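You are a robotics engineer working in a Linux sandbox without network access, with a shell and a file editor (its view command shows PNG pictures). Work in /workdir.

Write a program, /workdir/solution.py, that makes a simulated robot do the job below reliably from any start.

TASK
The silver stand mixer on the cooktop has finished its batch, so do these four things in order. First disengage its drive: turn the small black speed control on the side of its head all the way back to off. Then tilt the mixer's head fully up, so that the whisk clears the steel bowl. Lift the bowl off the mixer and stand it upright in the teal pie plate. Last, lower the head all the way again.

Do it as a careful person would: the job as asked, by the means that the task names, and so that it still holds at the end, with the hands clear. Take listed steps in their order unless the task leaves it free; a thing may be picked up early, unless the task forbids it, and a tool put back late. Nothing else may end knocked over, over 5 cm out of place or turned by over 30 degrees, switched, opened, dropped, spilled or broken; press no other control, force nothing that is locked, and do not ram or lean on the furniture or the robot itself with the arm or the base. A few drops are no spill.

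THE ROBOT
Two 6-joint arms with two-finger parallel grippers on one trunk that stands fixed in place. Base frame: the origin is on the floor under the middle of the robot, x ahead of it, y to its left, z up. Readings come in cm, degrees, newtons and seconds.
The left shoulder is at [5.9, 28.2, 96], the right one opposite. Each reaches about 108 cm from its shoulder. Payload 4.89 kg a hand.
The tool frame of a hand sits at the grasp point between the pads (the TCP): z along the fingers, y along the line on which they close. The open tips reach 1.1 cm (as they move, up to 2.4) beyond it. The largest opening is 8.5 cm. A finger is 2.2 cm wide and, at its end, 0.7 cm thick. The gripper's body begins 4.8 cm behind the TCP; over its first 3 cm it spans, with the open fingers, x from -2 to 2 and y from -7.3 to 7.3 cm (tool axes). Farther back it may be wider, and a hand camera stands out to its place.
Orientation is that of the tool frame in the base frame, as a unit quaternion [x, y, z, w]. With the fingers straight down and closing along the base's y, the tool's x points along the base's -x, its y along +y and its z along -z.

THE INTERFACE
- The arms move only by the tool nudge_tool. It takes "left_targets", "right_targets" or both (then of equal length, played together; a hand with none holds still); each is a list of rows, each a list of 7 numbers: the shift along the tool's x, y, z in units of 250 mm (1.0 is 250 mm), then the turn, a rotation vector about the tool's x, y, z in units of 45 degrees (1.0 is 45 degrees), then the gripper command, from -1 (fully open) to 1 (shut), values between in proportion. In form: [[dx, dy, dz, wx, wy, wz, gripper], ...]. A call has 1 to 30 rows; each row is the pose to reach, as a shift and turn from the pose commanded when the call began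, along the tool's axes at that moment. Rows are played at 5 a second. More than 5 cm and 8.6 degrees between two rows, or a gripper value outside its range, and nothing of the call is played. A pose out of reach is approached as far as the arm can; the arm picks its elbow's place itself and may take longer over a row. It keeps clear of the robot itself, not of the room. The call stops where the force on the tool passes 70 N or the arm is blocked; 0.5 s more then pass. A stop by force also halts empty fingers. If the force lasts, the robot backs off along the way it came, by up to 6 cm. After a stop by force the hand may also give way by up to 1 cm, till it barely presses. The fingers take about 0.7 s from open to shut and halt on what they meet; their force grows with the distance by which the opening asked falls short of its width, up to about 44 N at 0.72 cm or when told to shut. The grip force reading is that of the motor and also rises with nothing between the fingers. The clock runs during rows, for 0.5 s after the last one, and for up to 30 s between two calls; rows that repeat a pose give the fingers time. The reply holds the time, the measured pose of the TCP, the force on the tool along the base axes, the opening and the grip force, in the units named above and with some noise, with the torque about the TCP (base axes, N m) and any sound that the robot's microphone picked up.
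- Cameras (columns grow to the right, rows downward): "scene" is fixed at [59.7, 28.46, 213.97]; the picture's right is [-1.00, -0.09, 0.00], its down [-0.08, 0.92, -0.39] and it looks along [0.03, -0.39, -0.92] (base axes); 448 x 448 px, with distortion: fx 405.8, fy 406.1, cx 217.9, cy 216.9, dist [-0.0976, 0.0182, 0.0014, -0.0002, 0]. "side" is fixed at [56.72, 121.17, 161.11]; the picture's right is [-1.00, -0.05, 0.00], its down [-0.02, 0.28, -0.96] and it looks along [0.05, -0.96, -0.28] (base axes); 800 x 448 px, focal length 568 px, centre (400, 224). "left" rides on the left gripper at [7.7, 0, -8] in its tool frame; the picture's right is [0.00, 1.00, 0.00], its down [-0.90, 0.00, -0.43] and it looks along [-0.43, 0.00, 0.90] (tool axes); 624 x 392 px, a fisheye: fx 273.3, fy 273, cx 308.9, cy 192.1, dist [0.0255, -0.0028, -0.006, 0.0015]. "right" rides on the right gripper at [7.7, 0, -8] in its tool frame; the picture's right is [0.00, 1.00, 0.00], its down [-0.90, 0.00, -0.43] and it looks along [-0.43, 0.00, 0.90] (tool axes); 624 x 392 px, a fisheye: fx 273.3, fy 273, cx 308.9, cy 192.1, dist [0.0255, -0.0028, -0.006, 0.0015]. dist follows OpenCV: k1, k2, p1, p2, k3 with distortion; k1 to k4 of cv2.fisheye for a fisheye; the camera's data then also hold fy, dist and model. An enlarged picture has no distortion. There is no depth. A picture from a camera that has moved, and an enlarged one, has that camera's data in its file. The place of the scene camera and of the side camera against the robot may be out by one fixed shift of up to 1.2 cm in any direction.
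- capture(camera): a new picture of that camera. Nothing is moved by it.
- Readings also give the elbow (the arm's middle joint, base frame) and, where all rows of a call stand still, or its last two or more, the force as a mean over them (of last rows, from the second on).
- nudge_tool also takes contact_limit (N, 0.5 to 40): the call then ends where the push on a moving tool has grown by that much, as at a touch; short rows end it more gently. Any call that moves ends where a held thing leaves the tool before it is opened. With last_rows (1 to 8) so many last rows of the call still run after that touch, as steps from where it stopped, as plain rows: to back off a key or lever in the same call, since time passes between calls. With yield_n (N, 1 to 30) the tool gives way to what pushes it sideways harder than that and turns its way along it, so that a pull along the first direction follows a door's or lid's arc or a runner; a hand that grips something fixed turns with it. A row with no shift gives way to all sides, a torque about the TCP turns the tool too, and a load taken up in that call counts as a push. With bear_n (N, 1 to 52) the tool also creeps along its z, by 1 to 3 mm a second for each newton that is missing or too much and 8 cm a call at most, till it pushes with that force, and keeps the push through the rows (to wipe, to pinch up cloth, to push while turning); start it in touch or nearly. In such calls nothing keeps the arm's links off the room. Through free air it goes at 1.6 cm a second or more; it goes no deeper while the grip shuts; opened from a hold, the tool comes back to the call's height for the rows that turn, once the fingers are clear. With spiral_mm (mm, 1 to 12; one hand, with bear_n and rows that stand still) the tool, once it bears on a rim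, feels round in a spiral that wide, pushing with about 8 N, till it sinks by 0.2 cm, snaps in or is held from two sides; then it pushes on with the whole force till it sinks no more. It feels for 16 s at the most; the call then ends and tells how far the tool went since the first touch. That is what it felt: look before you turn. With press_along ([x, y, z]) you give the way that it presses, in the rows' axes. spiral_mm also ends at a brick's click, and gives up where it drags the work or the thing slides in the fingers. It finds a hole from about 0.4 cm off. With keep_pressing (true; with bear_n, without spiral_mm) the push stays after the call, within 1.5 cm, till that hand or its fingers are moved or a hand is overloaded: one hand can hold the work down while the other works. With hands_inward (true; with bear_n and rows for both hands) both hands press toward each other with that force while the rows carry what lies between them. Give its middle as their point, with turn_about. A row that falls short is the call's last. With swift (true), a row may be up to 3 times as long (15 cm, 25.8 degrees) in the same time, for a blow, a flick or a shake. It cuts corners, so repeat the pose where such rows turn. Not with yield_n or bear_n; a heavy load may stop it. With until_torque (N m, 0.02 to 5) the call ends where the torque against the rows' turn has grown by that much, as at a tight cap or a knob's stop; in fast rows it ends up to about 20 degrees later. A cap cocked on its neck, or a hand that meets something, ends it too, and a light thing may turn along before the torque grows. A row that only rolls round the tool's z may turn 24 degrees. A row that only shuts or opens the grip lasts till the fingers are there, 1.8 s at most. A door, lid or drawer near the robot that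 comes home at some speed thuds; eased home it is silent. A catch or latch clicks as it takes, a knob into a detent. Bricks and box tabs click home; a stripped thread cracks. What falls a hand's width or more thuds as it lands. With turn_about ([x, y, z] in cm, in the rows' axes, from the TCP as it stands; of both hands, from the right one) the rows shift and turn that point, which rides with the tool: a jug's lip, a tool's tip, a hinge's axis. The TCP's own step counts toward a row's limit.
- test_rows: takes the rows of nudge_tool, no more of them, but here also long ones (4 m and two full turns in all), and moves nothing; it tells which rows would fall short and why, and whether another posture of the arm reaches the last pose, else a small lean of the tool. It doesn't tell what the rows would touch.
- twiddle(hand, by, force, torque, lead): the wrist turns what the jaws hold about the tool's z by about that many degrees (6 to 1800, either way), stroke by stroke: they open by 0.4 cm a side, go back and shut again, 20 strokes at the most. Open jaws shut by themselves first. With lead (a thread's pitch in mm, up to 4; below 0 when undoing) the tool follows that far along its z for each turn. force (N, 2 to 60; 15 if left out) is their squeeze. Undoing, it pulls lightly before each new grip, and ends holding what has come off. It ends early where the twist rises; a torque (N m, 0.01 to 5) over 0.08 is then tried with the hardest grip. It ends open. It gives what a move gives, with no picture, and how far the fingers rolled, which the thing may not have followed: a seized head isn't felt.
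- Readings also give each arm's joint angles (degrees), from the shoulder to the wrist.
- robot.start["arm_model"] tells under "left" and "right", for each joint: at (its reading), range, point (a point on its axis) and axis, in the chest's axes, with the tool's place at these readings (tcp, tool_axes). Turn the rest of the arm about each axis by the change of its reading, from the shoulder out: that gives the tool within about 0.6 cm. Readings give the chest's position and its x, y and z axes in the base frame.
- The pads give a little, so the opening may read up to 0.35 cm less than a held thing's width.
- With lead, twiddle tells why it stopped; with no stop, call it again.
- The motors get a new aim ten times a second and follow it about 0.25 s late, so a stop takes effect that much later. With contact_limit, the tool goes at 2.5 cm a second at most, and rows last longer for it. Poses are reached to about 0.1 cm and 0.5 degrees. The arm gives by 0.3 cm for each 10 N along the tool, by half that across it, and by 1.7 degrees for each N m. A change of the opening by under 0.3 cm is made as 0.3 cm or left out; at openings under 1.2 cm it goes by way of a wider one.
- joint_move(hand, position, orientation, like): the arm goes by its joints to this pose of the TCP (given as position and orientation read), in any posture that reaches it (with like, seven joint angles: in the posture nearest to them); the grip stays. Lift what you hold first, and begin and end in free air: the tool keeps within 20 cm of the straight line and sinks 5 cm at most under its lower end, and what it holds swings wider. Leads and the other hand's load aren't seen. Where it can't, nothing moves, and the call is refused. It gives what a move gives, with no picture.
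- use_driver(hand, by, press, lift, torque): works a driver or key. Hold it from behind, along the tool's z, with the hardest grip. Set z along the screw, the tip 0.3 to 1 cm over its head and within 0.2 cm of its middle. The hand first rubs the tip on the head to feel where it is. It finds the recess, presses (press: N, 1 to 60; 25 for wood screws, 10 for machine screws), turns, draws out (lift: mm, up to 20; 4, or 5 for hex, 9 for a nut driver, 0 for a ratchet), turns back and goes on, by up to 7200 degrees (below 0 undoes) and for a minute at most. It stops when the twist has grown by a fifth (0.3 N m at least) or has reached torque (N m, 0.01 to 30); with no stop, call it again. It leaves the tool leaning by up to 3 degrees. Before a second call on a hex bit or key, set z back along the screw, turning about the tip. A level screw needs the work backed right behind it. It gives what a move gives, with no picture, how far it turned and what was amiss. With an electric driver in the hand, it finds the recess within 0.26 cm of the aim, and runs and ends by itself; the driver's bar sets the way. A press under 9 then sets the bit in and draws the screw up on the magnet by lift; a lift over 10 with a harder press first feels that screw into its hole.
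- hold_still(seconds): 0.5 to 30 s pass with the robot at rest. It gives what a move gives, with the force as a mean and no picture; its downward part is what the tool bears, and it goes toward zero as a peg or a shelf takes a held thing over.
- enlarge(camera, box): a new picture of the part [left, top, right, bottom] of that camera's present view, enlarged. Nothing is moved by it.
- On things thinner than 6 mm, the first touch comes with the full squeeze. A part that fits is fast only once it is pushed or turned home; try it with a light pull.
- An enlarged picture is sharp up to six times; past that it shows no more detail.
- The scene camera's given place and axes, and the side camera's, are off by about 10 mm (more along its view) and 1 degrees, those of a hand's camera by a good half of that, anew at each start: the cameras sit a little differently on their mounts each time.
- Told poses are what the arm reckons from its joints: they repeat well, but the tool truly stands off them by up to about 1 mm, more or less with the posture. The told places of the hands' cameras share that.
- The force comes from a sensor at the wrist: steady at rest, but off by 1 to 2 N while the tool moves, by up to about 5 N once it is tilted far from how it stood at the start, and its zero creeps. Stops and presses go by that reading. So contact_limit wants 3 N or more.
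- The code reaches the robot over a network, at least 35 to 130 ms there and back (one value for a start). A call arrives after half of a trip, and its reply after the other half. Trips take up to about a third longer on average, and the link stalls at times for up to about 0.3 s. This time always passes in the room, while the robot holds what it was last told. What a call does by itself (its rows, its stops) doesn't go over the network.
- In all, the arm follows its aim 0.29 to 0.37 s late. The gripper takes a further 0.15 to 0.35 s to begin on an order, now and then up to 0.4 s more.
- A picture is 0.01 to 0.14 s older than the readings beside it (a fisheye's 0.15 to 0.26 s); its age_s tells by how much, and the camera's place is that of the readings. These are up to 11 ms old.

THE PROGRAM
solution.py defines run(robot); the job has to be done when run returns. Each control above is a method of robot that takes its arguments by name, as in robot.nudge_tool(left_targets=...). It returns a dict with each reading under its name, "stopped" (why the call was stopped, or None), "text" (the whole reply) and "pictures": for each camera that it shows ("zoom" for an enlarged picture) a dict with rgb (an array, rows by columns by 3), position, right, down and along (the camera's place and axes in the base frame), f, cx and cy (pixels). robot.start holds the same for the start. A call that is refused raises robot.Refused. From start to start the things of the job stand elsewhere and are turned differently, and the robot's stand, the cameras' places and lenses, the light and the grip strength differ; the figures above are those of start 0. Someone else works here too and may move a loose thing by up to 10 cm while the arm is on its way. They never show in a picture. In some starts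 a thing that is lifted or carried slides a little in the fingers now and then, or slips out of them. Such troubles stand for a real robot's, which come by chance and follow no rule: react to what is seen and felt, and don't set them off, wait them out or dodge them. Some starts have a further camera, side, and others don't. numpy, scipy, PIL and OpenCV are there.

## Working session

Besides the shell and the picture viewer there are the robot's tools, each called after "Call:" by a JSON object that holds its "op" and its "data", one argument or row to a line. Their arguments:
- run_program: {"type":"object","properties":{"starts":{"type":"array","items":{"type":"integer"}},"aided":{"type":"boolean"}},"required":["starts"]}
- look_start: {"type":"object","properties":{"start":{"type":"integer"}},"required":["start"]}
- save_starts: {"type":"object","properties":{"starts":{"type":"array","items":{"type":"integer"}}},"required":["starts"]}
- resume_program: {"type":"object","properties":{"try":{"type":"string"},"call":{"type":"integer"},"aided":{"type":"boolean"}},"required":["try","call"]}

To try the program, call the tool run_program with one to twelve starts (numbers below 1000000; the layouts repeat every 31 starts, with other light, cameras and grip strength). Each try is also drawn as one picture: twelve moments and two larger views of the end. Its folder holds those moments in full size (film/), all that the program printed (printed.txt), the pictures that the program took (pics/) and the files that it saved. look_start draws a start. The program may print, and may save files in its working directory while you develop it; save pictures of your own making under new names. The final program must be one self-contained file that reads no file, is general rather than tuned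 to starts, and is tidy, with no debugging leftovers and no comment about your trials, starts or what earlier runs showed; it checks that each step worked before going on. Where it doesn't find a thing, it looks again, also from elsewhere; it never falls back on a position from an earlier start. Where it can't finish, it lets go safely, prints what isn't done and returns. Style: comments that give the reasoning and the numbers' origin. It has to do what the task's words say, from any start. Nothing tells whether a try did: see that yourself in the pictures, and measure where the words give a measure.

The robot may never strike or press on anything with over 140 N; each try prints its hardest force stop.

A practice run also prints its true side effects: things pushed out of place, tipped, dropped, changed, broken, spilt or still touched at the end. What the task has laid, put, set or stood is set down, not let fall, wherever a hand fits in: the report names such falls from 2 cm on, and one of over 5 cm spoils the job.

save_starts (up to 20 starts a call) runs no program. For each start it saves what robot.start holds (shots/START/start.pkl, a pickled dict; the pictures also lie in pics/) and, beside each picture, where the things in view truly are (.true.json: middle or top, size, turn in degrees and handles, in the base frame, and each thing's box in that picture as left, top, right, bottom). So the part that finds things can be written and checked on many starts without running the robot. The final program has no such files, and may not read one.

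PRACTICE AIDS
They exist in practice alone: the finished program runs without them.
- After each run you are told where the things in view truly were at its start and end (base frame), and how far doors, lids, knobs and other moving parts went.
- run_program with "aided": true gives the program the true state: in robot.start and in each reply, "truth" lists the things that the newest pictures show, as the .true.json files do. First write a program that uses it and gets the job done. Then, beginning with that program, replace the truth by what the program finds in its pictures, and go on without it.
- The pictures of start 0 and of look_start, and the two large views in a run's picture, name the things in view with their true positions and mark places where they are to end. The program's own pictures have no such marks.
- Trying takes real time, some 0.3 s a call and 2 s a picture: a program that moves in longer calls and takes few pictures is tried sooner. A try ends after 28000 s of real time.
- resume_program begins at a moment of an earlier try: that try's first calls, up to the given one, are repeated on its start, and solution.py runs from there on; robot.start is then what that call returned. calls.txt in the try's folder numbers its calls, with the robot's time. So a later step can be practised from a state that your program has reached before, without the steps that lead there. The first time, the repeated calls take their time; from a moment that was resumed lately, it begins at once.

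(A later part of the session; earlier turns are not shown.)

```bash
cd /workdir; grep -n "r go<\|Trying\|meet_hub\|raise_head" runs/014_start5/log.txt | head -80; echo; grep -n "r go<\|Trying\|meet_hub\|raise_head" runs/014_start14/log.txt | head -50
```

```text
25:  . l grip<raise_head 46.6 [ 64.61  13.36 127.84] F [-1.37  0.18  0.86] gap 0.0 19.9 
26:  . l travel<raise_head 50.8 [ 59.59   2.53 112.95] F [0.03 0.22 0.67] gap 0.0 19.9 
27:  . r travel<meet_hub 52.9 [ 58.28 -14.38 126.03] F [-3.03  0.66 -2.45] gap 8.52 0.1 
30:  . r grip<meet_hub 55.8 [ 58.28 -14.38 126.03] F [-3.24  0.62 -2.52] gap 5.53 0.1 
31:  . r travel<meet_hub 57.4 [ 62.68 -14.88 125.97] F [-3.18  0.65 -2.21] gap 5.53 0.0 
32:  . r feel<meet_hub 60.7 [ 66.17 -14.96 125.97] F [-3.9  0.2 -2.5] gap 5.53 0.4 stopped in row 14 (right hand): the force on the tool changed by as much as was asked; the commanded pose now lies on the row's line, as far along as 
33:  . r ease<meet_hub 62.1 [ 65.74 -14.98 126.  ] F [-2.78  0.31 -2.51] gap 5.53 0.0 
34:  . r travel<raise_head 64.1 [ 65.46 -14.97 121.75] F [-3.42  0.51 -2.33] gap 5.53 0.1 
35:  . r grip<raise_head 65.9 [ 65.46 -14.96 121.76] F [-3.33  0.57 -2.2 ] gap 2.01 0.0 
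40:  . r go<swing 78.3 [ 65.84 -14.98 125.72] F [-13.77  -1.1  -21.84] gap 2.87 20.1 | L [-1.9  1.6 22. ] 96.81 
43:  . l ease<raise_head 86.2 [69.06 -8.66 97.6 ] F [-0.02  0.16  1.01] gap 0.0 20.1 
44:  . l travel<raise_head 89.4 [ 60.05   2.08 112.95] F [-0.1   0.38  0.99] gap 0.0 19.6 
45:  . l grip<raise_head 91.6 [ 60.06   2.08 112.94] F [0.14 0.36 0.91] gap 8.52 0.1 
46:Trying to tilt the head up: the hub slipped out of the fingers.
50:  . l grip<raise_head 99.5 [ 65.39  13.32 128.02] F [-1.33 -0.15  1.27] gap 0.0 19.3 
51:  . l travel<raise_head 103.9 [ 59.34   2.11 113.  ] F [-0.1   0.32  0.83] gap 0.0 19.3 
52:  . r travel<meet_hub 105.8 [ 58.93 -14.75 128.85] F [-3.01  0.52 -2.35] gap 8.52 0.1 
54:  . r grip<meet_hub 107.9 [ 58.92 -14.75 128.86] F [-3.23  0.43 -2.4 ] gap 5.53 0.1 
55:  . r travel<meet_hub 109.7 [ 63.52 -14.98 128.86] F [-2.91  0.32 -2.27] gap 5.53 0.1 
56:  . r feel<meet_hub 112.9 [ 66.77 -14.98 128.7 ] F [-3.5  0.  -2.6] gap 5.53 0.3 stopped in row 13 (right hand): the force on the tool changed by as much as was asked; the commanded pose now lies on the row's line, as far along as 
57:  . r ease<meet_hub 114.3 [ 66.27 -14.99 128.78] F [-2.72  0.39 -2.38] gap 5.53 0.2 
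58:  . r travel<raise_head 116.3 [ 65.62 -14.91 124.53] F [-3.25  0.25 -2.05] gap 5.53 0.1 
59:  . r grip<raise_head 118.1 [ 65.62 -14.91 124.53] F [-2.97  0.1  -1.99] gap 2.01 0.0 
64:  . r go<swing 130.7 [ 66.72 -15.03 128.89] F [-13.97  -2.91 -17.53] gap 2.75 18.6 | L [-1.7  3.5 22.1] 96.84 
67:  . l ease<raise_head 139.3 [68.69 -8.55 97.65] F [-0.1   0.25  0.84] gap 0.0 19.6 
68:  . l travel<raise_head 142.6 [ 59.68   1.93 112.9 ] F [0.14 0.33 1.07] gap 0.0 19.2 
69:  . l grip<raise_head 144.6 [ 59.68   1.93 112.9 ] F [0.33 0.18 1.07] gap 8.52 0.0 
70:Trying to tilt the head up: the hub slipped out of the fingers.
74:  . l grip<raise_head 152.6 [ 64.77  13.34 128.  ] F [-1.12  0.03  1.23] gap 0.0 17.7 
75:  . l travel<raise_head 156.8 [ 59.64   2.11 112.98] F [0.26 0.33 1.04] gap 0.0 18.1 
76:  . r travel<meet_hub 158.7 [ 60.05 -14.75 132.12] F [-2.71  0.64 -1.98] gap 8.52 0.1 
78:  . r grip<meet_hub 160.7 [ 60.03 -14.75 132.12] F [-2.99  0.56 -2.11] gap 5.53 0.0 
79:  . r travel<meet_hub 162.6 [ 64.64 -15.04 131.75] F [-2.85  0.29 -2.21] gap 5.53 0.1 
80:  . r feel<meet_hub 165.8 [ 67.9  -15.   131.47] F [-3.6  0.8 -2.5] gap 5.56 0.3 stopped in row 14 (right hand): the force on the tool changed by as much as was asked; the commanded pose now lies on the row's line, as far along as 
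81:  . r ease<meet_hub 167.2 [ 67.5  -15.05 131.55] F [-2.7   0.21 -2.39] gap 5.53 0.1 
82:  . r travel<raise_head 169.3 [ 66.37 -15.02 127.23] F [-2.91  0.27 -1.69] gap 5.53 0.1 
83:  . r grip<raise_head 171.3 [ 66.37 -15.01 127.23] F [-2.73  0.22 -1.67] gap 2.04 0.0 
88:  . r go<swing 182.8 [ 67.32 -15.01 130.59] F [-21.78  -0.82 -21.86] gap 2.07 18.2 | L [-1.   0.9 21.7] 96.85 
89:  . r go<swing 185.4 [ 69.39 -15.   134.6 ] F [-23.24  -2.41 -17.81] gap 2.04 23.0 | L [-0.6  0.7 21.5] 96.85 
90:  . r go<swing 188.0 [ 72.17 -15.   138.16] F [-20.96  -1.42 -14.96] gap 2.99 23.1 | L [-0.8  0.7 21.4] 96.85 
93:  . l ease<raise_head 196.2 [68.96 -8.72 97.65] F [-0.66  1.19  0.44] gap 0.0 18.0 
94:  . l travel<raise_head 199.5 [ 60.05   1.85 112.97] F [0.09 0.04 1.13] gap 0.0 18.3 
95:  . l grip<raise_head 201.7 [ 60.05   1.84 112.97] F [ 0.3  -0.15  1.17] gap 8.48 0.0 
96:Trying to tilt the head up: the hub slipped out of the fingers.
100:  . l grip<raise_head 209.9 [ 65.11  13.18 127.98] F [-1.34 -0.64  1.41] gap 0.0 17.6 
101:  . l travel<raise_head 214.1 [ 59.54   3.34 112.95] F [ 0.05 -0.13  1.22] gap 0.0 17.8 
102:  . r travel<meet_hub 216.1 [ 65.74 -13.72 141.93] F [-2.53  0.36 -1.63] gap 8.52 0.1 
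104:  . r grip<meet_hub 218.1 [ 65.73 -13.72 141.93] F [-2.8   0.23 -1.79] gap 5.53 0.0 
105:  . r travel<meet_hub 219.9 [ 70.86 -14.98 141.43] F [-2.27  0.19 -1.33] gap 5.53 0.1 
106:  . r feel<meet_hub 223.2 [ 73.97 -14.97 140.51] F [-3.2  0.4  0.4] gap 5.56 0.7 stopped in row 14 (right hand): the force on the tool changed by as much as was asked; the commanded pose now lies on the row's line, as far along as 
107:  . r ease<meet_hub 224.6 [ 73.55 -15.06 140.53] F [-2.13  0.44 -1.51] gap 5.53 0.0 
108:  . r travel<raise_head 226.7 [ 71.1  -14.87 136.78] F [-2.39  0.01 -1.29] gap 5.53 0.1 
109:  . r grip<raise_head 228.5 [ 71.1  -14.98 136.77] F [-2.38  0.31 -1.09] gap 2.04 0.0 
114:  . r go<swing 239.5 [ 72.77 -14.94 138.92] F [-19.8   -1.14 -14.07] gap 2.07 18.0 | L [-0.3  0.6 21.7] 96.83 
115:  . r go<swing 242.5 [ 75.1  -14.9  141.11] F [-18.44   0.58 -11.01] gap 1.51 4.1 | L [-0.2  0.6  4. ] 96.83 stopped in row 8 (right hand): the held thing left the tool; the commanded pose is now the measured one
118:  . l ease<raise_head 249.9 [68.85 -8.5  98.7 ] F [-0.63  0.78 -1.2 ] gap 0.0 17.7 
119:  . l travel<raise_head 252.9 [ 59.97   2.22 112.83] F [-0.11  0.13  0.95] gap 0.0 17.8 
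120:  . l grip<raise_head 255.1 [ 59.97   2.21 112.82] F [ 0.21 -0.04  0.94] gap 8.52 0.1 
121:Trying to tilt the head up: the head's swing was stopped (stopped in row 8 (right hand): the held thing left the tool; the commanded pose is now the measured one).
125:  . l grip<raise_head 263.2 [ 65.48  13.41 127.87] F [-1.97 -0.64  1.46] gap 0.0 19.3 
126:  . l travel<raise_head 267.5 [ 60.36   2.94 112.86] F [0.14 0.05 1.16] gap 0.0 19.7 
127:  . r travel<meet_hub 269.5 [ 70.23 -14.41 145.74] F [-2.38  0.39 -1.34] gap 8.52 0.1 
129:  . r grip<meet_hub 271.4 [ 70.22 -14.41 145.74] F [-2.5   0.38 -1.35] gap 5.53 0.1 
130:  . r travel<meet_hub 273.2 [ 74.99 -14.81 144.5 ] F [-2.25  0.21 -1.45] gap 5.53 0.1 
131:  . r feel<meet_hub 276.2 [ 77.62 -14.86 143.52] F [-3.   0.8  0.3] gap 5.56 0.1 stopped in row 13 (right hand): the force on the tool changed by as much as was asked; the commanded pose now lies on the row's line, as far along as 
132:  . r ease<meet_hub 277.7 [ 77.2  -14.89 143.55] F [-2.33  0.1  -1.53] gap 5.53 0.0 
133:  . r travel<raise_head 279.7 [ 74.23 -14.83 140.2 ] F [-2.35 -0.03 -1.37] gap 5.53 0.2 
134:  . r grip<raise_head 281.5 [ 74.23 -14.84 140.2 ] F [-2.24  0.03 -1.29] gap 2.04 0.1 
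139:  . r go<swing 292.9 [ 75.54 -14.86 141.45] F [-17.03  -2.82  -7.86] gap 2.36 2.1 | L [-1.   1.6 21.6] 96.81 
140:  . r go<swing 294.1 [ 75.73 -14.89 141.61] F [-19.38  -3.55  -5.92] gap 2.28 16.9 | L [-0.1  1.3 21. ] 96.81 
141:  . r go<swing 295.3 [ 76.1  -14.9  141.93] F [-18.34  -3.32 -11.54] gap 2.24 16.2 | L [-0.5  1.2 21.3] 96.81 
142:  . r go<swing 296.5 [ 76.47 -14.88 142.2 ] F [-18.67  -3.24 -11.81] gap 2.24 16.7 | L [ 0.   1.2 21.1] 96.81 
143:  . r go<swing 297.7 [ 76.89 -14.88 142.47] F [-18.85  -2.06 -11.26] gap 2.24 15.8 | L [-0.1  1.1 21.1] 96.81 
144:  . r go<swing 299.0 [ 77.18 -14.88 142.68] F [-19.78  -1.04 -12.05] gap 2.19 15.7 | L [-0.1  1.2 21.1] 96.81 
145:  . r go<swing 300.2 [ 77.42 -14.89 142.83] F [-28.25  -2.26 -17.77] gap 2.19 15.8 | L [ 0.7  1.1 22.6] 96.96 
146:  . r go<swing 302.2 [ 77.22 -14.89 142.68] F [-11.78  -1.16  -7.59] gap 2.36 9.1 | L [0.3 0.4 1.9] 96.82 stopped in row 4 (right hand): the held thing left the tool; the commanded pose is now the measured one
149:  . l ease<raise_head 309.6 [68.95 -8.22 98.72] F [-0.42  0.57 -1.39] gap 0.0 19.8 
150:  . l travel<raise_head 312.6 [ 60.3    2.71 113.  ] F [ 0.04 -0.03  0.76] gap 0.0 19.4 
151:  . l grip<raise_head 314.9 [ 60.31   2.72 112.98] F [ 0.19 -0.14  0.78] gap 8.52 0.1 
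152:Trying to tilt the head up: the head's swing was stopped (stopped in row 4 (right hand): the held thing left the tool; the commanded pose is now the measured one).

25:  . l grip<raise_head 49.3 [ 64.58  13.42 128.03] F [-3.03  0.77 -4.69] gap 0.0 20.1 
26:  . l travel<raise_head 53.6 [ 59.33   2.19 112.84] F [-1.45  0.75 -1.68] gap 0.0 20.4 
27:  . r travel<meet_hub 55.5 [ 58.33 -14.83 125.98] F [0.84 0.4  0.14] gap 8.53 0.1 
30:  . r grip<meet_hub 58.1 [ 58.32 -14.83 125.98] F [ 0.35  0.19 -0.07] gap 5.52 0.0 
31:  . r travel<meet_hub 60.0 [ 62.91 -14.99 126.02] F [ 0.74  0.64 -0.02] gap 5.52 0.2 
32:  . r feel<meet_hub 63.4 [ 66.17 -15.03 126.05] F [ 0.2 -0.3  0.6] gap 5.56 0.6 stopped in row 14 (right hand): the force on the tool changed by as much as was asked; the commanded pose now lies on the row's line, as far along as 
33:  . r ease<meet_hub 64.8 [ 65.74 -14.94 126.03] F [0.51 0.46 0.3 ] gap 5.52 0.2 
34:  . r travel<raise_head 66.9 [ 65.53 -14.98 121.74] F [0.73 0.16 0.08] gap 5.52 0.0 
35:  . r grip<raise_head 68.8 [ 65.53 -14.98 121.74] F [0.86 0.11 0.07] gap 1.99 0.0 
40:  . r go<swing 81.8 [ 65.81 -14.95 125.54] F [-16.4   -3.13 -24.17] gap 2.48 3.0 | L [-3.   2.3 19.8] 96.87 
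41:  . r go<swing 85.6 [ 67.19 -14.89 130.05] F [-17.96  -3.91 -20.48] gap 2.44 1.5 | L [-2.3  1.6 19.5] 96.87 
42:  . r go<swing 88.5 [ 69.26 -14.86 134.27] F [-19.54  -4.12 -17.89] gap 2.12 2.5 | L [-1.9  2.1 19. ] 96.87 
43:  . r go<swing 91.4 [ 72.05 -14.87 138.06] F [-17.37  -4.04 -13.54] gap 2.12 3.0 | L [-1.7  1.6 19.3] 96.87 
44:  . r go<swing 94.3 [ 75.52 -14.86 141.34] F [-16.82  -4.48  -9.9 ] gap 2.12 2.6 | L [-1.7  1.9 19.1] 96.87 
45:  . r go<swing 95.5 [ 75.84 -14.86 141.6 ] F [-17.17  -4.91  -9.4 ] gap 2.12 2.8 | L [-1.7  2.2 19. ] 96.87 
46:  . r go<swing 96.8 [ 76.28 -14.86 141.93] F [-17.14  -5.09  -9.37] gap 2.12 2.8 | L [-1.6  1.9 19.3] 96.87 
47:  . r go<swing 98.1 [ 76.61 -14.88 142.18] F [-15.98  -5.15 -10.79] gap 2.12 2.7 | L [-1.8  2.  19.2] 96.87 
48:  . r go<swing 99.4 [ 76.96 -14.86 142.43] F [-16.5   -4.75  -9.21] gap 2.12 3.3 | L [-1.6  2.  19. ] 96.87 
49:  . r go<swing 100.7 [ 77.18 -14.84 142.59] F [-24.31  -5.72 -14.27] gap 2.16 3.8 | L [-1.2  1.1 18.7] 96.88 
50:  . r go<swing 102.1 [ 77.14 -14.88 142.51] F [-3.38 -5.95 -1.63] gap 2.12 2.6 | L [-2.2  1.2 19.5] 96.87 
53:  . l ease<raise_head 111.3 [68.84 -8.54 97.62] F [-2.8   2.18 -2.2 ] gap 0.0 19.5 
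54:  . l travel<raise_head 114.6 [ 59.83   1.88 113.01] F [-1.88  0.98 -1.2 ] gap 0.0 20.4 
55:  . l grip<raise_head 116.9 [ 59.83   1.89 113.01] F [-1.49  0.86 -1.18] gap 8.53 0.0 
107:  . r travel<meet_hub 205.4 [ 73.03 -14.07 147.83] F [ 0.96  0.18 -0.08] gap 8.53 0.1 
109:  . r grip<meet_hub 207.5 [ 73.02 -14.08 147.83] F [ 0.66 -0.08 -0.38] gap 5.52 0.0 
110:  . r travel<meet_hub 209.4 [ 77.12 -14.7  145.92] F [ 0.74 -0.15 -0.2 ] gap 5.52 0.0 
111:  . r feel<meet_hub 212.3 [ 79.65 -14.71 144.74] F [0.4 0.3 0.8] gap 5.56 0.2 stopped in row 12 (right hand): the force on the tool changed by as much as was asked; the commanded pose now lies on the row's line, as far along as 
112:  . r ease<meet_hub 213.7 [ 79.22 -14.76 144.91] F [ 0.94  0.09 -0.25] gap 5.52 0.0 
114:  . r go<swing 219.1 [ 74.71 -14.86 141.95] F [ 7.03 -3.08  6.35] gap 4.41 26.9 | L [-4.   0.4 -4.6] 127.95 
115:  . r go<swing 222.2 [ 70.72 -14.85 137.83] F [ 3.82 -9.02  5.52] gap 4.41 26.3 | L [-3.7  0.5 -4.9] 127.96 
116:  . r go<swing 225.3 [ 67.69 -14.78 132.99] F [ -1.05 -13.67   4.71] gap 4.41 27.5 | L [-3.9  0.6 -4.9] 127.96 
117:  . r go<swing 228.4 [ 65.63 -14.72 127.66] F [ -2.8  -12.57   2.7 ] gap 4.41 27.3 | L [-3.8  0.5 -4.6] 127.96 
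118:  . r go<swing 229.7 [ 65.49 -14.72 127.17] F [ -3.02 -10.93   3.87] gap 4.41 26.8 | L [-4.1  0.4 -4.7] 127.96 
119:  . r go<swing 230.9 [ 65.4  -14.74 126.76] F [-2.7  -8.88  3.21] gap 4.41 26.9 | L [-4.2  0.3 -4.5] 127.96 
120:  . r go<swing 232.2 [ 65.28 -14.71 126.23] F [-4.22 -9.02  3.59] gap 4.41 27.1 | L [-4.   0.5 -4.5] 127.96 
121:  . r go<swing 233.5 [ 65.19 -14.71 125.75] F [-3.18 -8.91  3.39] gap 4.41 27.3 | L [-3.5  0.2 -4.7] 127.96 
122:  . r go<swing 234.8 [ 65.18 -14.72 125.71] F [ 1.55 -7.96 12.93] gap 4.41 26.7 | L [-3.8  0.1 -4.7] 127.96 
123:  . r go<swing 236.1 [ 65.19 -14.71 125.72] F [-2.46 -9.12  6.42] gap 4.41 27.1 | L [-3.9  0.4 -4.6] 127.96 
```

```bash
cd /workdir/dev; cat const.py; cat act.py
```

```text
# ---------------------------------------------------------------- how the hands work

# The hand camera's nominal place in tool axes, and how far its view is pitched toward the fingers.
CAMERA, CAMERA_PITCH = np.array([7.7, 0.0, -8.0]), 25.5
FINGER_HALF_WIDTH, FINGERTIP = 1.1, 2.4     # the tips reach this far beyond the TCP when they are nearly shut
WIDE_OPEN = 8.5
ARM_STIFFNESS = 66.0                        # newtons for each cm across the tool

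# Places for the left camera that lie well over everything on the cooktop, to search from.
STATIONS, STATION_TARGET = [(46, 16, 140), (54, 34, 132), (50, 26, 146)], np.array([85, -10, 120.0])

# Orientations and places from here on are in the mixer's axes.
# The left hand reaches the mixer's side from the front, which keeps its wrist off the wall on the left.
SIDE_HAND = frame([np.sin(np.radians(60)), -np.cos(np.radians(60)), 0], Y)
SIDE_VIEWS = [([-28.5, 28.3, 7.5], 2.4), ([-36, 34, 13], 10)]       # (TCP, how far to search)

DIAL_HAND = frame([np.sin(np.radians(48)), -np.cos(np.radians(48)), 0], Y)
DIAL_GAP = 4.2              # 0.8 cm to spare on each side of the disc
DIAL_STROKE = 35            # the most that the slanted hand can swing about the control's axis in one go
DIAL_OVERRUN = 6            # past off, for the picture's error and the arm's give; the pads slip at the stop
DIAL_OFF = 3                # the picture gives the angle to about a degree

HUB_HAND = frame(X, -UP)    # straight at the nose, with the camera underneath
HUB_GAP = 5.5               # narrow enough that the tips land on the nose round the hub
# Two holds, each as (a point of the head, the point of the tool that goes there, the opening).
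# Going down takes under 10 N, and a pinch with the pads' ends keeps the head from falling.
PINCH = [-26.4, 0, HEAD_AXIS], [0, 0, 1.4], 2 * HUB_RADIUS
# Going up takes 25 N, more than a weak pinch bears by friction. So the hub rests on the upper edges of the
# fingers, 2 cm apart, whose tips lean lightly into its root.
CRADLE = [HUB_ROOT + 0.15, 0, HEAD_AXIS - np.sqrt(HUB_RADIUS ** 2 - 1)], [-FINGER_HALF_WIDTH, 0, FINGERTIP], 2.0
CRADLE_PLAY = 2.5           # degrees (1.1 cm) under the hub while the fingers close
HEAD_LOAD = 20.0            # newtons to lift the hub near the top: the head's weight and the hinge's friction
HEAD_STIFFNESS = 14.0       # newtons for each degree that the hand goes on against a stop
HEAD_AT_STOP = 4.0          # the picture gives the tilt to about two degrees

# The foot's front corner is the one bit of the mixer's base that the bowl leaves free.
FOOT_OUT = unit([-0.65, 0.76, 0])
FOOT_HAND = frame(-FOOT_OUT * np.cos(np.radians(56)) - UP * np.sin(np.radians(56)), FOOT_OUT)
FOOT_SPOT = np.array([-24.3, 6.0, FOOT_HEIGHT - HINGE_HEIGHT])
FOOT_PRESS = 1.2            # cm of the arm's give, about 20 N

# Places for the right camera over the cooktop's front edge; farther right, the wrist would meet the fridge.
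WATCH_EYES = [(-61, 1, 8), (-63, 1, 18), (-65, 6, 0)]
WATCH_TARGET = np.array([-22, 16, -22.0])
WATCH_DISTANCE = 30         # in front of the plate, to leave room for the bowl and the left hand

# The left hand pinches the left side of the rim (in the bowl's axes). It leans 30 degrees away from the
# raised head, and is rolled to the slope of the wall.
RIM_HAND = turn(X, -4) @ frame([0.5, 0, -0.866], -X)
RIM_PINCH = np.array([0, 10.05, -1.8])      # the whole pad lies on the wall, even after a small slide
RIM_GAP, RIM_HELD = 4.0, (0.3, 1.5)         # the opening on the way in, and with the curved wall between the pads
CARRY_HEIGHT = COOKTOP + PLATE_RIM + 1.3    # of the bowl's foot: clear of the plate's rim, yet no real fall
CARRY_LEG = 8.0
BESIDE_MIXER = np.array([-19, 15, 0])       # out sideways first, from under the whisk
BOWL_UPRIGHT = 3.5          # the pictures give its lean to a degree or two
PLATE_AIM = 0.7             # the plate's flat floor is about 1 cm wider in radius than the bowl's foot
PLATE_CENTRED = 3.0         # with that, and the error of a look at the covered plate

# The least scores of a true find, about midway between those of true and of chance matches.
MIXER_SEEN, FRONT_SEEN, DIAL_SEEN, BOWL_SEEN, HELD_SEEN = 0.26, 0.19, 0.3, 0.27, 0.12
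PLATE_SEEN, PLATE_GLIMPSED = 0.2, 0.02
TRIES = 5


# ---------------------------------------------------------------- the arms

class Trouble(Exception):
    """A step didn't go as it should."""


def need(condition, otherwise):
    if not condition:
        raise Trouble(otherwise)


def camera_pose(eye, target, x_hint):
    """The hand's pose that puts its camera at eye, looking at target."""
    axes = frame(target - eye, x_hint) @ turn(Y, CAMERA_PITCH)
    return eye - axes @ CAMERA, axes


class Arm:
    def __init__(self, robot, side):
        self.robot, self.side = robot, side
        self.command = -1.0
        self.read(robot.start)
        self.aim = self.position, self.axes
        self.camera = CAMERA
        self.pad_views = []
        self.calibrate(robot.start["pictures"][side])

    def read(self, reply):
        self.position = np.array(reply[f"{self.side}_position"])
        self.axes = Rotation.from_quat(reply[f"{self.side}_orientation"]).as_matrix()
        self.force = np.array(reply.get(f"{self.side}_mean force", reply[f"{self.side}_force"]))
        self.gap = reply[f"{self.side}_finger_gap"]

    def calibrate(self, picture):
        """Finds the camera's true place on the hand from where the open pads show in its pictures."""
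        view = View(picture, CAMERA)
        view.axes = self.axes.T @ view.axes
        self.pad_views.append(view)
        self.camera = CAMERA - fit([Pads([0, 0, 0])], self.pad_views, [2.0, 1.4, 2.4], 0.16).position

    def look(self, close_up=None):
        """A view from this hand; with close_up, an enlarged one of that point."""
        picture = self.robot.capture(camera=self.side)["pictures"][self.side]
        if self.command == -1 and len(self.pad_views) < 2:      # a second background guards against a false match
            self.calibrate(picture)
        view = View(picture, self.position + self.axes @ self.camera)
        if close_up is None:
            return view
        height, width = picture["rgb"].shape[:2]
        half = 90
        x, y = np.clip(view.project(close_up), half, [width - half, height - half]).astype(int).tolist()
        reply = self.robot.enlarge(camera=self.side, box=[x - half, y - half, x + half, y + half])
        return View(reply["pictures"]["zoom"], view.eye)

    def follow(self, poses, **options):
        """Plays poses on from the one last commanded, and rests at the end. Tells why it stopped, if it did."""
        # Two rows at rest let the arm settle, and give a mean force.
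        poses = [*poses, poses[-1], poses[-1]]
        for first in range(0, len(poses), 30):
            part, (origin, axes) = poses[first:first + 30], self.aim
            rows = [[*(axes.T @ (p - origin) / 25).tolist(),
                     *(Rotation.from_matrix(axes.T @ r).as_rotvec(degrees=True) / 45).tolist(), self.command]
                    for p, r in part]
            reply = self.robot.nudge_tool(**{f"{self.side}_targets": rows}, **options)
            self.read(reply)
            self.aim = (self.position, self.axes) if reply["stopped"] else part[-1]
            if reply["stopped"]:
                return reply["stopped"]
        return None

    def line(self, position, axes, step):
        origin, start = self.aim
        twist = Rotation.from_matrix(start.T @ axes).as_rotvec(degrees=True)
        count = int(max(np.linalg.norm(position - origin) / step, np.linalg.norm(twist) / (2 * step))) + 1
        return [(origin + (position - origin) * k, start @ Rotation.from_rotvec(twist * k, degrees=True).as_matrix())
                for k in np.arange(1, count + 1) / count]

    def travel(self, position, axes=None, step=3.0):
        """Goes straight through free air, step cm a row."""
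        self.aim = self.position, self.axes
        stopped = self.follow(self.line(position, self.axes if axes is None else axes, step))
        need(not stopped, f"the {self.side} arm was stopped ({stopped})")
        need(np.linalg.norm(self.position - position) < 1.0, f"the {self.side} arm fell short")

    def feel(self, shift, limit=4.0):
        """Goes slowly by this shift till it touches something; tells whether it did."""
        self.aim = self.position, self.axes
        return bool(self.follow(self.line(self.position + shift, self.axes, 0.3), contact_limit=limit))

    def ease(self, shift):
        """Shifts the commanded pose; against something stiff this changes the push rather than the place."""
        self.follow(self.line(self.aim[0] + shift, self.aim[1], 0.3))

    def grip(self, gap):
        self.command = max(-1.0, 1 - 2 * gap / WIDE_OPEN)
        self.follow([self.aim])


# ---------------------------------------------------------------- the job

class Job:
    def __init__(self, robot):
        self.robot = robot
        self.left, self.right = Arm(robot, "left"), Arm(robot, "right")
        self.mixer = self.bowl = self.plate = None
        self.head_stop = 0          # the stop that the head should rest on, if any; a running mixer's is down

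    # ---- the mixer

    def find_mixer(self):
        """Searches all within the arms' reach. One view alone leaves distance and turn in doubt, so two must agree."""
        tilts = np.linspace(0, HEAD_RANGE, 6) if self.head_stop is None else [self.head_stop]
        guesses = [Mixer([90, -10, COOKTOP + HINGE_HEIGHT, yaw, tilt]) for yaw in range(-18, 19, 6) for tilt in tilts]
        views = []
        for station in STATIONS:
            self.left.travel(*camera_pose(np.array(station), STATION_TARGET, X + Y))
            views.append(self.left.look())
            if len(views) > 1:
                mixer = fit(guesses, views[-2:], [22, 28, 0], 1.3)
                if mixer.score >= MIXER_SEEN:
                    return mixer
        raise Trouble("the mixer is not to be seen")

    def look_at_mixer(self):
        """Measures the mixer's place and its head's tilt from the side, with the left hand."""
        self.mixer = self.mixer or self.find_mixer()
        for offset, reach in SIDE_VIEWS:
            self.left.travel(self.mixer.at(offset), self.mixer.axes @ SIDE_HAND)
            guesses = [self.mixer.tilted(tilt) for tilt in np.linspace(0, HEAD_RANGE, 11)]
            seen = fit(guesses, [self.left.look()], [reach, reach, 0.8], 0.8)
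            if seen.score >= MIXER_SEEN:
                # It stands on the cooktop, which gives its height better than the picture does.
                self.mixer = Mixer([*seen.position[:2], COOKTOP + HINGE_HEIGHT, seen.yaw, seen.tilt])
                return
        self.mixer = None
        raise Trouble("the mixer is lost from sight")

    # ---- the speed control

    @staticmethod
    def dial_pose(dial, roll, distance):
        """The left hand with its fingertips' leading edge on the dial's axis, this far out from the head."""
        axes = dial.axes @ turn(-Y, roll) @ DIAL_HAND
        return dial.position + distance * dial.axes[:, 1] - axes @ [-FINGER_HALF_WIDTH, 0, FINGERTIP], axes

    def look_at_dial(self):
        rough = Dial([*self.mixer.on_head(DIAL), 0], self.mixer.axes)
        guesses = [rough.at_pose([*rough.position, angle]) for angle in np.arange(0, DIAL_RANGE + 1, 10)]
        self.left.grip(DIAL_GAP)
        for roll, distance in ((0, 8), (20, 11), (0, 5)):
            self.left.travel(*self.dial_pose(rough, roll, distance))
            dial = fit(guesses, [self.left.look(close_up=rough.position)], [1.4, 0, 1.4], 0.14)
            if dial.score >= DIAL_SEEN:
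                return dial
        raise Trouble("the speed control is not to be seen")

    def turn_dial(self, dial):
        """One stroke toward off. The disc is round, so the pinch holds even where it isn't along the paddle."""
        left, out = self.left, dial.axes[:, 1]
        roll = np.clip(dial.angle, 0, DIAL_STROKE)
        left.travel(*self.dial_pose(dial, roll, 2.5), step=2)
        try:
            need(left.feel(-4.5 * out), "the fingers didn't meet the head")
            depth = (left.position - self.dial_pose(dial, roll, 0)[0]) @ out
            need(depth < 0.8, "the fingers met the speed control instead of straddling it")
            left.ease(0.5 * out)            # the tips reach farther as they shut
            left.grip(0)
            need(abs(left.gap - 2 * DISC_RADIUS) < 0.7, "the fingers missed the speed control")
            position, axes = left.aim
            turns = [turn(out, angle) for angle in np.linspace(0, roll + DIAL_OVERRUN, 16)[1:]]
            left.follow([(dial.position + q @ (position - dial.position), q @ axes) for q in turns])
        finally:
            left.grip(DIAL_GAP)
            left.travel(left.position + 5 * out, step=1.5)

    def switch_off(self):
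        self.look_at_mixer()
        dial = self.look_at_dial()
        for _ in range(int(DIAL_RANGE / DIAL_STROKE) + 1):
            self.turn_dial(dial)
            dial = self.look_at_dial()
            if dial.angle < DIAL_OFF:
                return
        raise Trouble(f"the speed control still stands {dial.angle:.0f} degrees from off")

    # ---- the head

    def hub_pose(self, tilt, distance=0.0, hold=PINCH):
        """The right hand this far short of that hold on the hub. It pitches only half as much as the head.

        Pitched as much as the head, the wrist would be out of reach at the top; the hub pivots on the fingers.
        """
        spot, tool_point, _ = hold
        axes = self.mixer.axes @ turn(Y, tilt / 2) @ HUB_HAND
        return self.mixer.tilted(tilt).on_head(spot) - axes @ tool_point - distance * axes[:, 2], axes

    def meet_hub(self):
        """Brings the open fingers round the hub, and corrects the mixer's pose by what they see and feel."""
        right, side, hub = self.right, self.mixer.axes[:, 1], [HUB_FACE, 0, HEAD_AXIS]
        for distance in (7, 10):
            right.travel(*self.hub_pose(self.mixer.tilt, distance), step=2)
            seen = fit([self.mixer], [right.look()], [1.5, 1.5, 1.5], 0.4)
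            if seen.score >= FRONT_SEEN:
                break
        need(seen.score >= FRONT_SEEN, "the head's nose is not to be seen")
        error = (seen.on_head(hub) - self.mixer.on_head(hub)) @ self.mixer.head_axes
        self.mixer = self.mixer.shifted(error[1] * side)
        if self.mixer.tilt != self.head_stop:
            self.mixer = self.mixer.tilted(self.mixer.tilt + np.degrees(error[2] / -HUB_FACE))
        right.grip(HUB_GAP)
        right.travel(*self.hub_pose(self.mixer.tilt, 2.5), step=1.5)
        ahead = right.axes[:, 2]
        need(right.feel(5 * ahead), "the fingers didn't meet the head's nose")
        right.ease(-0.45 * ahead)           # the tips reach farther as they shut
        depth = (right.position - self.hub_pose(self.mixer.tilt)[0]) @ ahead
        self.mixer = self.mixer.shifted(depth * ahead)

    def swing(self, tilt, goal, hold, zero):
        """Takes the held head along its arc till it is felt to stand against the stop at goal.

        zero is what the force sensor read before the hand took hold.
        """
        right, sign = self.right, np.sign(goal - HEAD_RANGE / 2)
        offset = np.zeros(3)

        def way(at):
            return sign * unit(np.cross(self.mixer.axes[:, 1], self.hub_pose(at, 0, hold)[0] - self.mixer.position))

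        def go(to):
            """Goes on to that tilt and gives the force that the head then sets against the way."""
            nonlocal tilt, offset
            # A push across the arc comes of errors in the hinge's place; beyond a light one, give way.
            push = right.force - zero
            across = push - way(tilt) * (push @ way(tilt))
            offset = offset + (across - np.clip(across, -8, 8)) / ARM_STIFFNESS
            poses = [self.hub_pose(at, 0, hold) for at in np.linspace(tilt, to, int(abs(to - tilt) / 1.2) + 2)[1:]]
            stopped = right.follow([(position + offset, axes) for position, axes in poses])
            need(not stopped, f"the head's swing was stopped ({stopped})")
            need(abs(right.gap - hold[2]) < 0.6, "the hub slipped out of the fingers")
            tilt = to
            return (zero - right.force) @ way(tilt)

        near, load = goal - sign * 3, 0.0
        if sign * (near - tilt) > 0:
            for to in np.linspace(tilt, near, int(abs(near - tilt) / 12) + 2)[1:]:
                load = go(to)
        # Degree by degree now: at the stop the force grows by over 10 N for each, beyond the head's own load.
        load = max(load, HEAD_LOAD if hold is CRADLE else 0)
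        for _ in range(10):
            force = go(tilt + sign)
            if force > load + 7:
                go(tilt - sign * 0.8 * force / HEAD_STIFFNESS)      # unwind the arm before letting go
                return
        raise Trouble("the head's stop was not felt")

    def foot_pose(self, out, up):
        """The left hand's shut fingertips on the foot's front corner, leaning away from the bowl."""
        axes = self.mixer.axes @ FOOT_HAND
        return self.mixer.at(FOOT_SPOT + out * FOOT_OUT + up * UP) - axes @ [FINGER_HALF_WIDTH, 0, FINGERTIP], axes

    def hold_foot(self):
        """The hinge is stiff enough to tip the whole mixer backward, so the left hand holds its foot down."""
        left = self.left
        left.travel(*self.foot_pose(3, 3), step=2)
        left.travel(*self.foot_pose(0, 1.5), step=1)
        free = left.force[2]
        need(left.feel(-3 * UP, 6), "the fingers didn't meet the mixer's foot")
        left.ease(-FOOT_PRESS * UP)
        need(left.force[2] - free > 10, "the fingers don't bear on the mixer's foot")

    def raise_head(self):
        left, right = self.left, self.right
        left.grip(0)
        left.travel(*self.foot_pose(14, 16))
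        try:
            self.meet_hub()
            start = self.mixer.tilt - CRADLE_PLAY
            right.travel(*self.hub_pose(start, 0, CRADLE), step=1)
            right.grip(CRADLE[2])
            self.hold_foot()
            self.head_stop = None
            self.swing(start, HEAD_RANGE, CRADLE, right.force)
        finally:
            self.leave_hub()
            left.ease(2 * UP)
            left.travel(*self.foot_pose(14, 16), step=2)
            left.grip(WIDE_OPEN)

    def lower_head(self):
        right = self.right
        try:
            self.meet_hub()
            zero = right.force
            right.grip(0)
            need(abs(right.gap - PINCH[2]) < 0.4, "the fingers missed the hub")
            self.head_stop = None
            self.swing(self.mixer.tilt, 0, PINCH, zero)
        finally:
            self.leave_hub()

    def leave_hub(self):
        self.right.grip(WIDE_OPEN)
        self.right.travel(self.right.position - 14 * self.right.axes[:, 2], step=2)

    def set_head(self, goal):
        """Brings the head against its stop at goal."""
        self.look_at_mixer()
        at_stop = self.head_stop is not None and abs(self.mixer.tilt - self.head_stop) < HEAD_AT_STOP
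        self.mixer = self.mixer.tilted(self.head_stop if at_stop else np.clip(self.mixer.tilt, 0, HEAD_RANGE))
        self.right.travel(*self.hub_pose(self.mixer.tilt, 15))
        if goal > 0:
            self.raise_head()
        else:
            self.lower_head()
        self.head_stop = goal
        self.look_at_mixer()
        need(abs(self.mixer.tilt - goal) < HEAD_AT_STOP, f"the head stands at {self.mixer.tilt:.0f} degrees")

    # ---- the bowl

    def find_free_bowl(self, views):
        """Not where it should be, the bowl may have been moved, or stand askew on an edge."""
        bowl = fit([self.bowl], views, [2.4, 2.4, 2.4], 0.6)
        if bowl.score < BOWL_SEEN:
            foot = np.array([*self.bowl.foot[:2], COOKTOP + 2.4])
            axes = [UP] + [turn(UP, way) @ turn(X, lean) @ UP for lean in (12, 24) for way in range(0, 360, 45)]
            bowl = fit([Bowl.along(foot + BOWL_HEIGHT * up, up) for up in axes], views, [15, 15, 1.2], 1.2)
        return bowl if bowl.score >= BOWL_SEEN else None

    def find_held_bowl(self, views):
        need(self.left.gap > RIM_HELD[0], "the bowl slipped out of the fingers")
        guesses = [HeldBowl([sink, swing, droop], self.left) for sink in np.arange(-0.6, 3, 0.4)
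                   for swing in range(-21, 22, 3) for droop in range(-3, 16, 3)]
        held = fit(guesses, views, [0, 0, 0], 0.5)
        return held.bowl if held.score >= HELD_SEEN else None

    def find_plate(self, views):
        plate, score = fit_plate(views, self.bowl, self.mixer.at(WATCH_TARGET), 36)
        if score < PLATE_SEEN and self.plate is not None:
            # Under the bowl only a shaded sliver of it shows: too little for a search, enough for a check.
            plate, score = fit_plate(views, self.bowl, self.plate, 2.4)
            return plate if score >= PLATE_GLIMPSED else None
        return plate if score >= PLATE_SEEN else None

    def look_at_bowl(self, find):
        """Measures bowl and plate with both hands' cameras; the right one watches from one place after another."""
        left_view = self.left.look()
        for offset in WATCH_EYES:
            eye = self.mixer.at(offset)
            if self.plate is not None:
                eye[0] = min(eye[0], self.plate[0] - WATCH_DISTANCE)
            position, axes = camera_pose(eye, self.mixer.at(WATCH_TARGET), -X)
            if np.linalg.norm(position - self.right.position) > 3:
                self.right.travel(position, axes)
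            views = [self.right.look(), left_view]
            bowl = find(views)
            if bowl is not None:
                self.bowl = bowl
                plate = self.find_plate(views)
                if plate is not None:
                    self.plate = plate
                    return
        raise Trouble(f"the {'bowl' if bowl is None else 'plate'} is not to be seen")

    def rim_pose(self, distance):
        """The left hand this far short of straddling the rim."""
        axes = self.bowl.axes @ RIM_HAND
        return self.bowl.position + self.bowl.axes @ RIM_PINCH - distance * axes[:, 2], axes

    def take_bowl(self):
        left = self.left
        left.grip(RIM_GAP)
        for distance, aside in ((9, [-7, 7, 0]), (7, [0, 0, 0])):
            position, axes = self.rim_pose(distance)
            left.travel(position + aside, axes, step=2)
            bowl = fit([self.bowl], [left.look()], [2, 2, 1], 0.5)
            need(bowl.score >= BOWL_SEEN, "the bowl is not where it was")
            self.bowl = bowl
        left.travel(*self.rim_pose(5), step=1)
        need(not left.feel(5 * left.axes[:, 2], 5), "the fingers met the bowl's rim")
        left.grip(0)
        need(RIM_HELD[0] < left.gap < RIM_HELD[1], "the fingers missed the bowl's rim")

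    def carry(self, shift):
        """Takes the held bowl by this level shift, upright and at carrying height, and looks at it anew."""
        left, bowl = self.left, self.bowl
        rim = np.array([*bowl.position[:2] + shift, CARRY_HEIGHT + BOWL_HEIGHT])
        self.bowl = Bowl([*rim, 0, 0])
        left.travel(rim + bowl.axes.T @ (left.position - bowl.position), bowl.axes.T @ left.axes, step=1.0)
        self.look_at_bowl(self.find_held_bowl)

    def lower_bowl(self):
        """Lowers the held bowl till it touches; tells whether that was on the plate's floor, not on its rim."""
        left, start = self.left, self.left.position[2]
        drop = self.bowl.foot[2] - COOKTOP - PLATE_FLOOR
        touched = left.feel(-(drop + 1.5) * UP)
        self.look_at_bowl(self.find_held_bowl)
        return touched and start - left.position[2] > drop - 1.0 and self.bowl_in_plate()

    def place_bowl(self):
        """Carries the bowl in short legs; each allows for a slide in the fingers and for a shifted plate."""
        for _ in range(20):
            here = self.bowl.position
            on_mixer = np.linalg.norm((here - self.mixer.at([WHISK_X, 0, 0]))[:2]) < RIM_RADIUS
            way = ((self.mixer.at(BESIDE_MIXER) if on_mixer else self.plate) - here)[:2]
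            distance = np.linalg.norm(way)
            if distance < PLATE_AIM and self.bowl.lean < BOWL_UPRIGHT:
                if self.lower_bowl():
                    return
                self.carry(0)
            elif self.bowl.foot[2] < CARRY_HEIGHT - 0.6:
                self.carry(0)               # up first, or it would drag what is under it along
            else:
                self.carry(way / max(1, distance / CARRY_LEG))
        raise Trouble("the bowl doesn't come to stand in the plate")

    def release_bowl(self, standing):
        """Lets go and draws back; a bowl that is still in the air is first set down where it is."""
        left = self.left
        if left.command == 1 and left.gap > RIM_HELD[0]:
            if not standing:
                start = left.position
                left.feel(-7 * UP)
                self.bowl = self.bowl.shifted(left.position - start)
            left.ease(-0.15 * UP)           # the touch took 4 N of its weight; this gives the rest over
        left.grip(RIM_GAP)
        left.travel(left.position - 9 * left.axes[:, 2], step=1.5)

    def bowl_in_plate(self):
        bowl = self.bowl
        return (np.linalg.norm((bowl.foot - self.plate)[:2]) < PLATE_CENTRED and bowl.lean < 2 * BOWL_UPRIGHT
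                and bowl.foot[2] < COOKTOP + PLATE_FLOOR + 1.2)

    def move_bowl(self):
        if self.bowl is None:
            self.bowl = Bowl([*self.mixer.at([WHISK_X, 0, FOOT_HEIGHT + BOWL_HEIGHT - HINGE_HEIGHT]), 0, 0])
        self.look_at_bowl(self.find_free_bowl)
        if not self.bowl_in_plate():
            standing = False
            try:
                self.take_bowl()
                self.place_bowl()
                standing = True
            finally:
                self.release_bowl(standing)
            self.look_at_bowl(self.find_free_bowl)
            need(self.bowl_in_plate(), "the bowl doesn't stand in the plate")
        self.left.travel(np.array([*self.left.position[:2], max(self.left.position[2], COOKTOP + 35)]))
        self.left.grip(WIDE_OPEN)


def run(robot):
    job = Job(robot)
    steps = [("turn the speed control off", job.switch_off),
             ("tilt the head up", lambda: job.set_head(HEAD_RANGE)),
             ("stand the bowl in the plate", job.move_bowl),
             ("lower the head", lambda: job.set_head(0))]
    for done, (name, step) in enumerate(steps):
        for _ in range(TRIES):
            try:
                step()
                break
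            except (Trouble, robot.Refused) as trouble:
                print(f"Trying to {name}: {trouble}.")
        else:
            print("Not done: " + "; ".join(name for name, _ in steps[done:]) + ".")
            return
    print("Done.")
```

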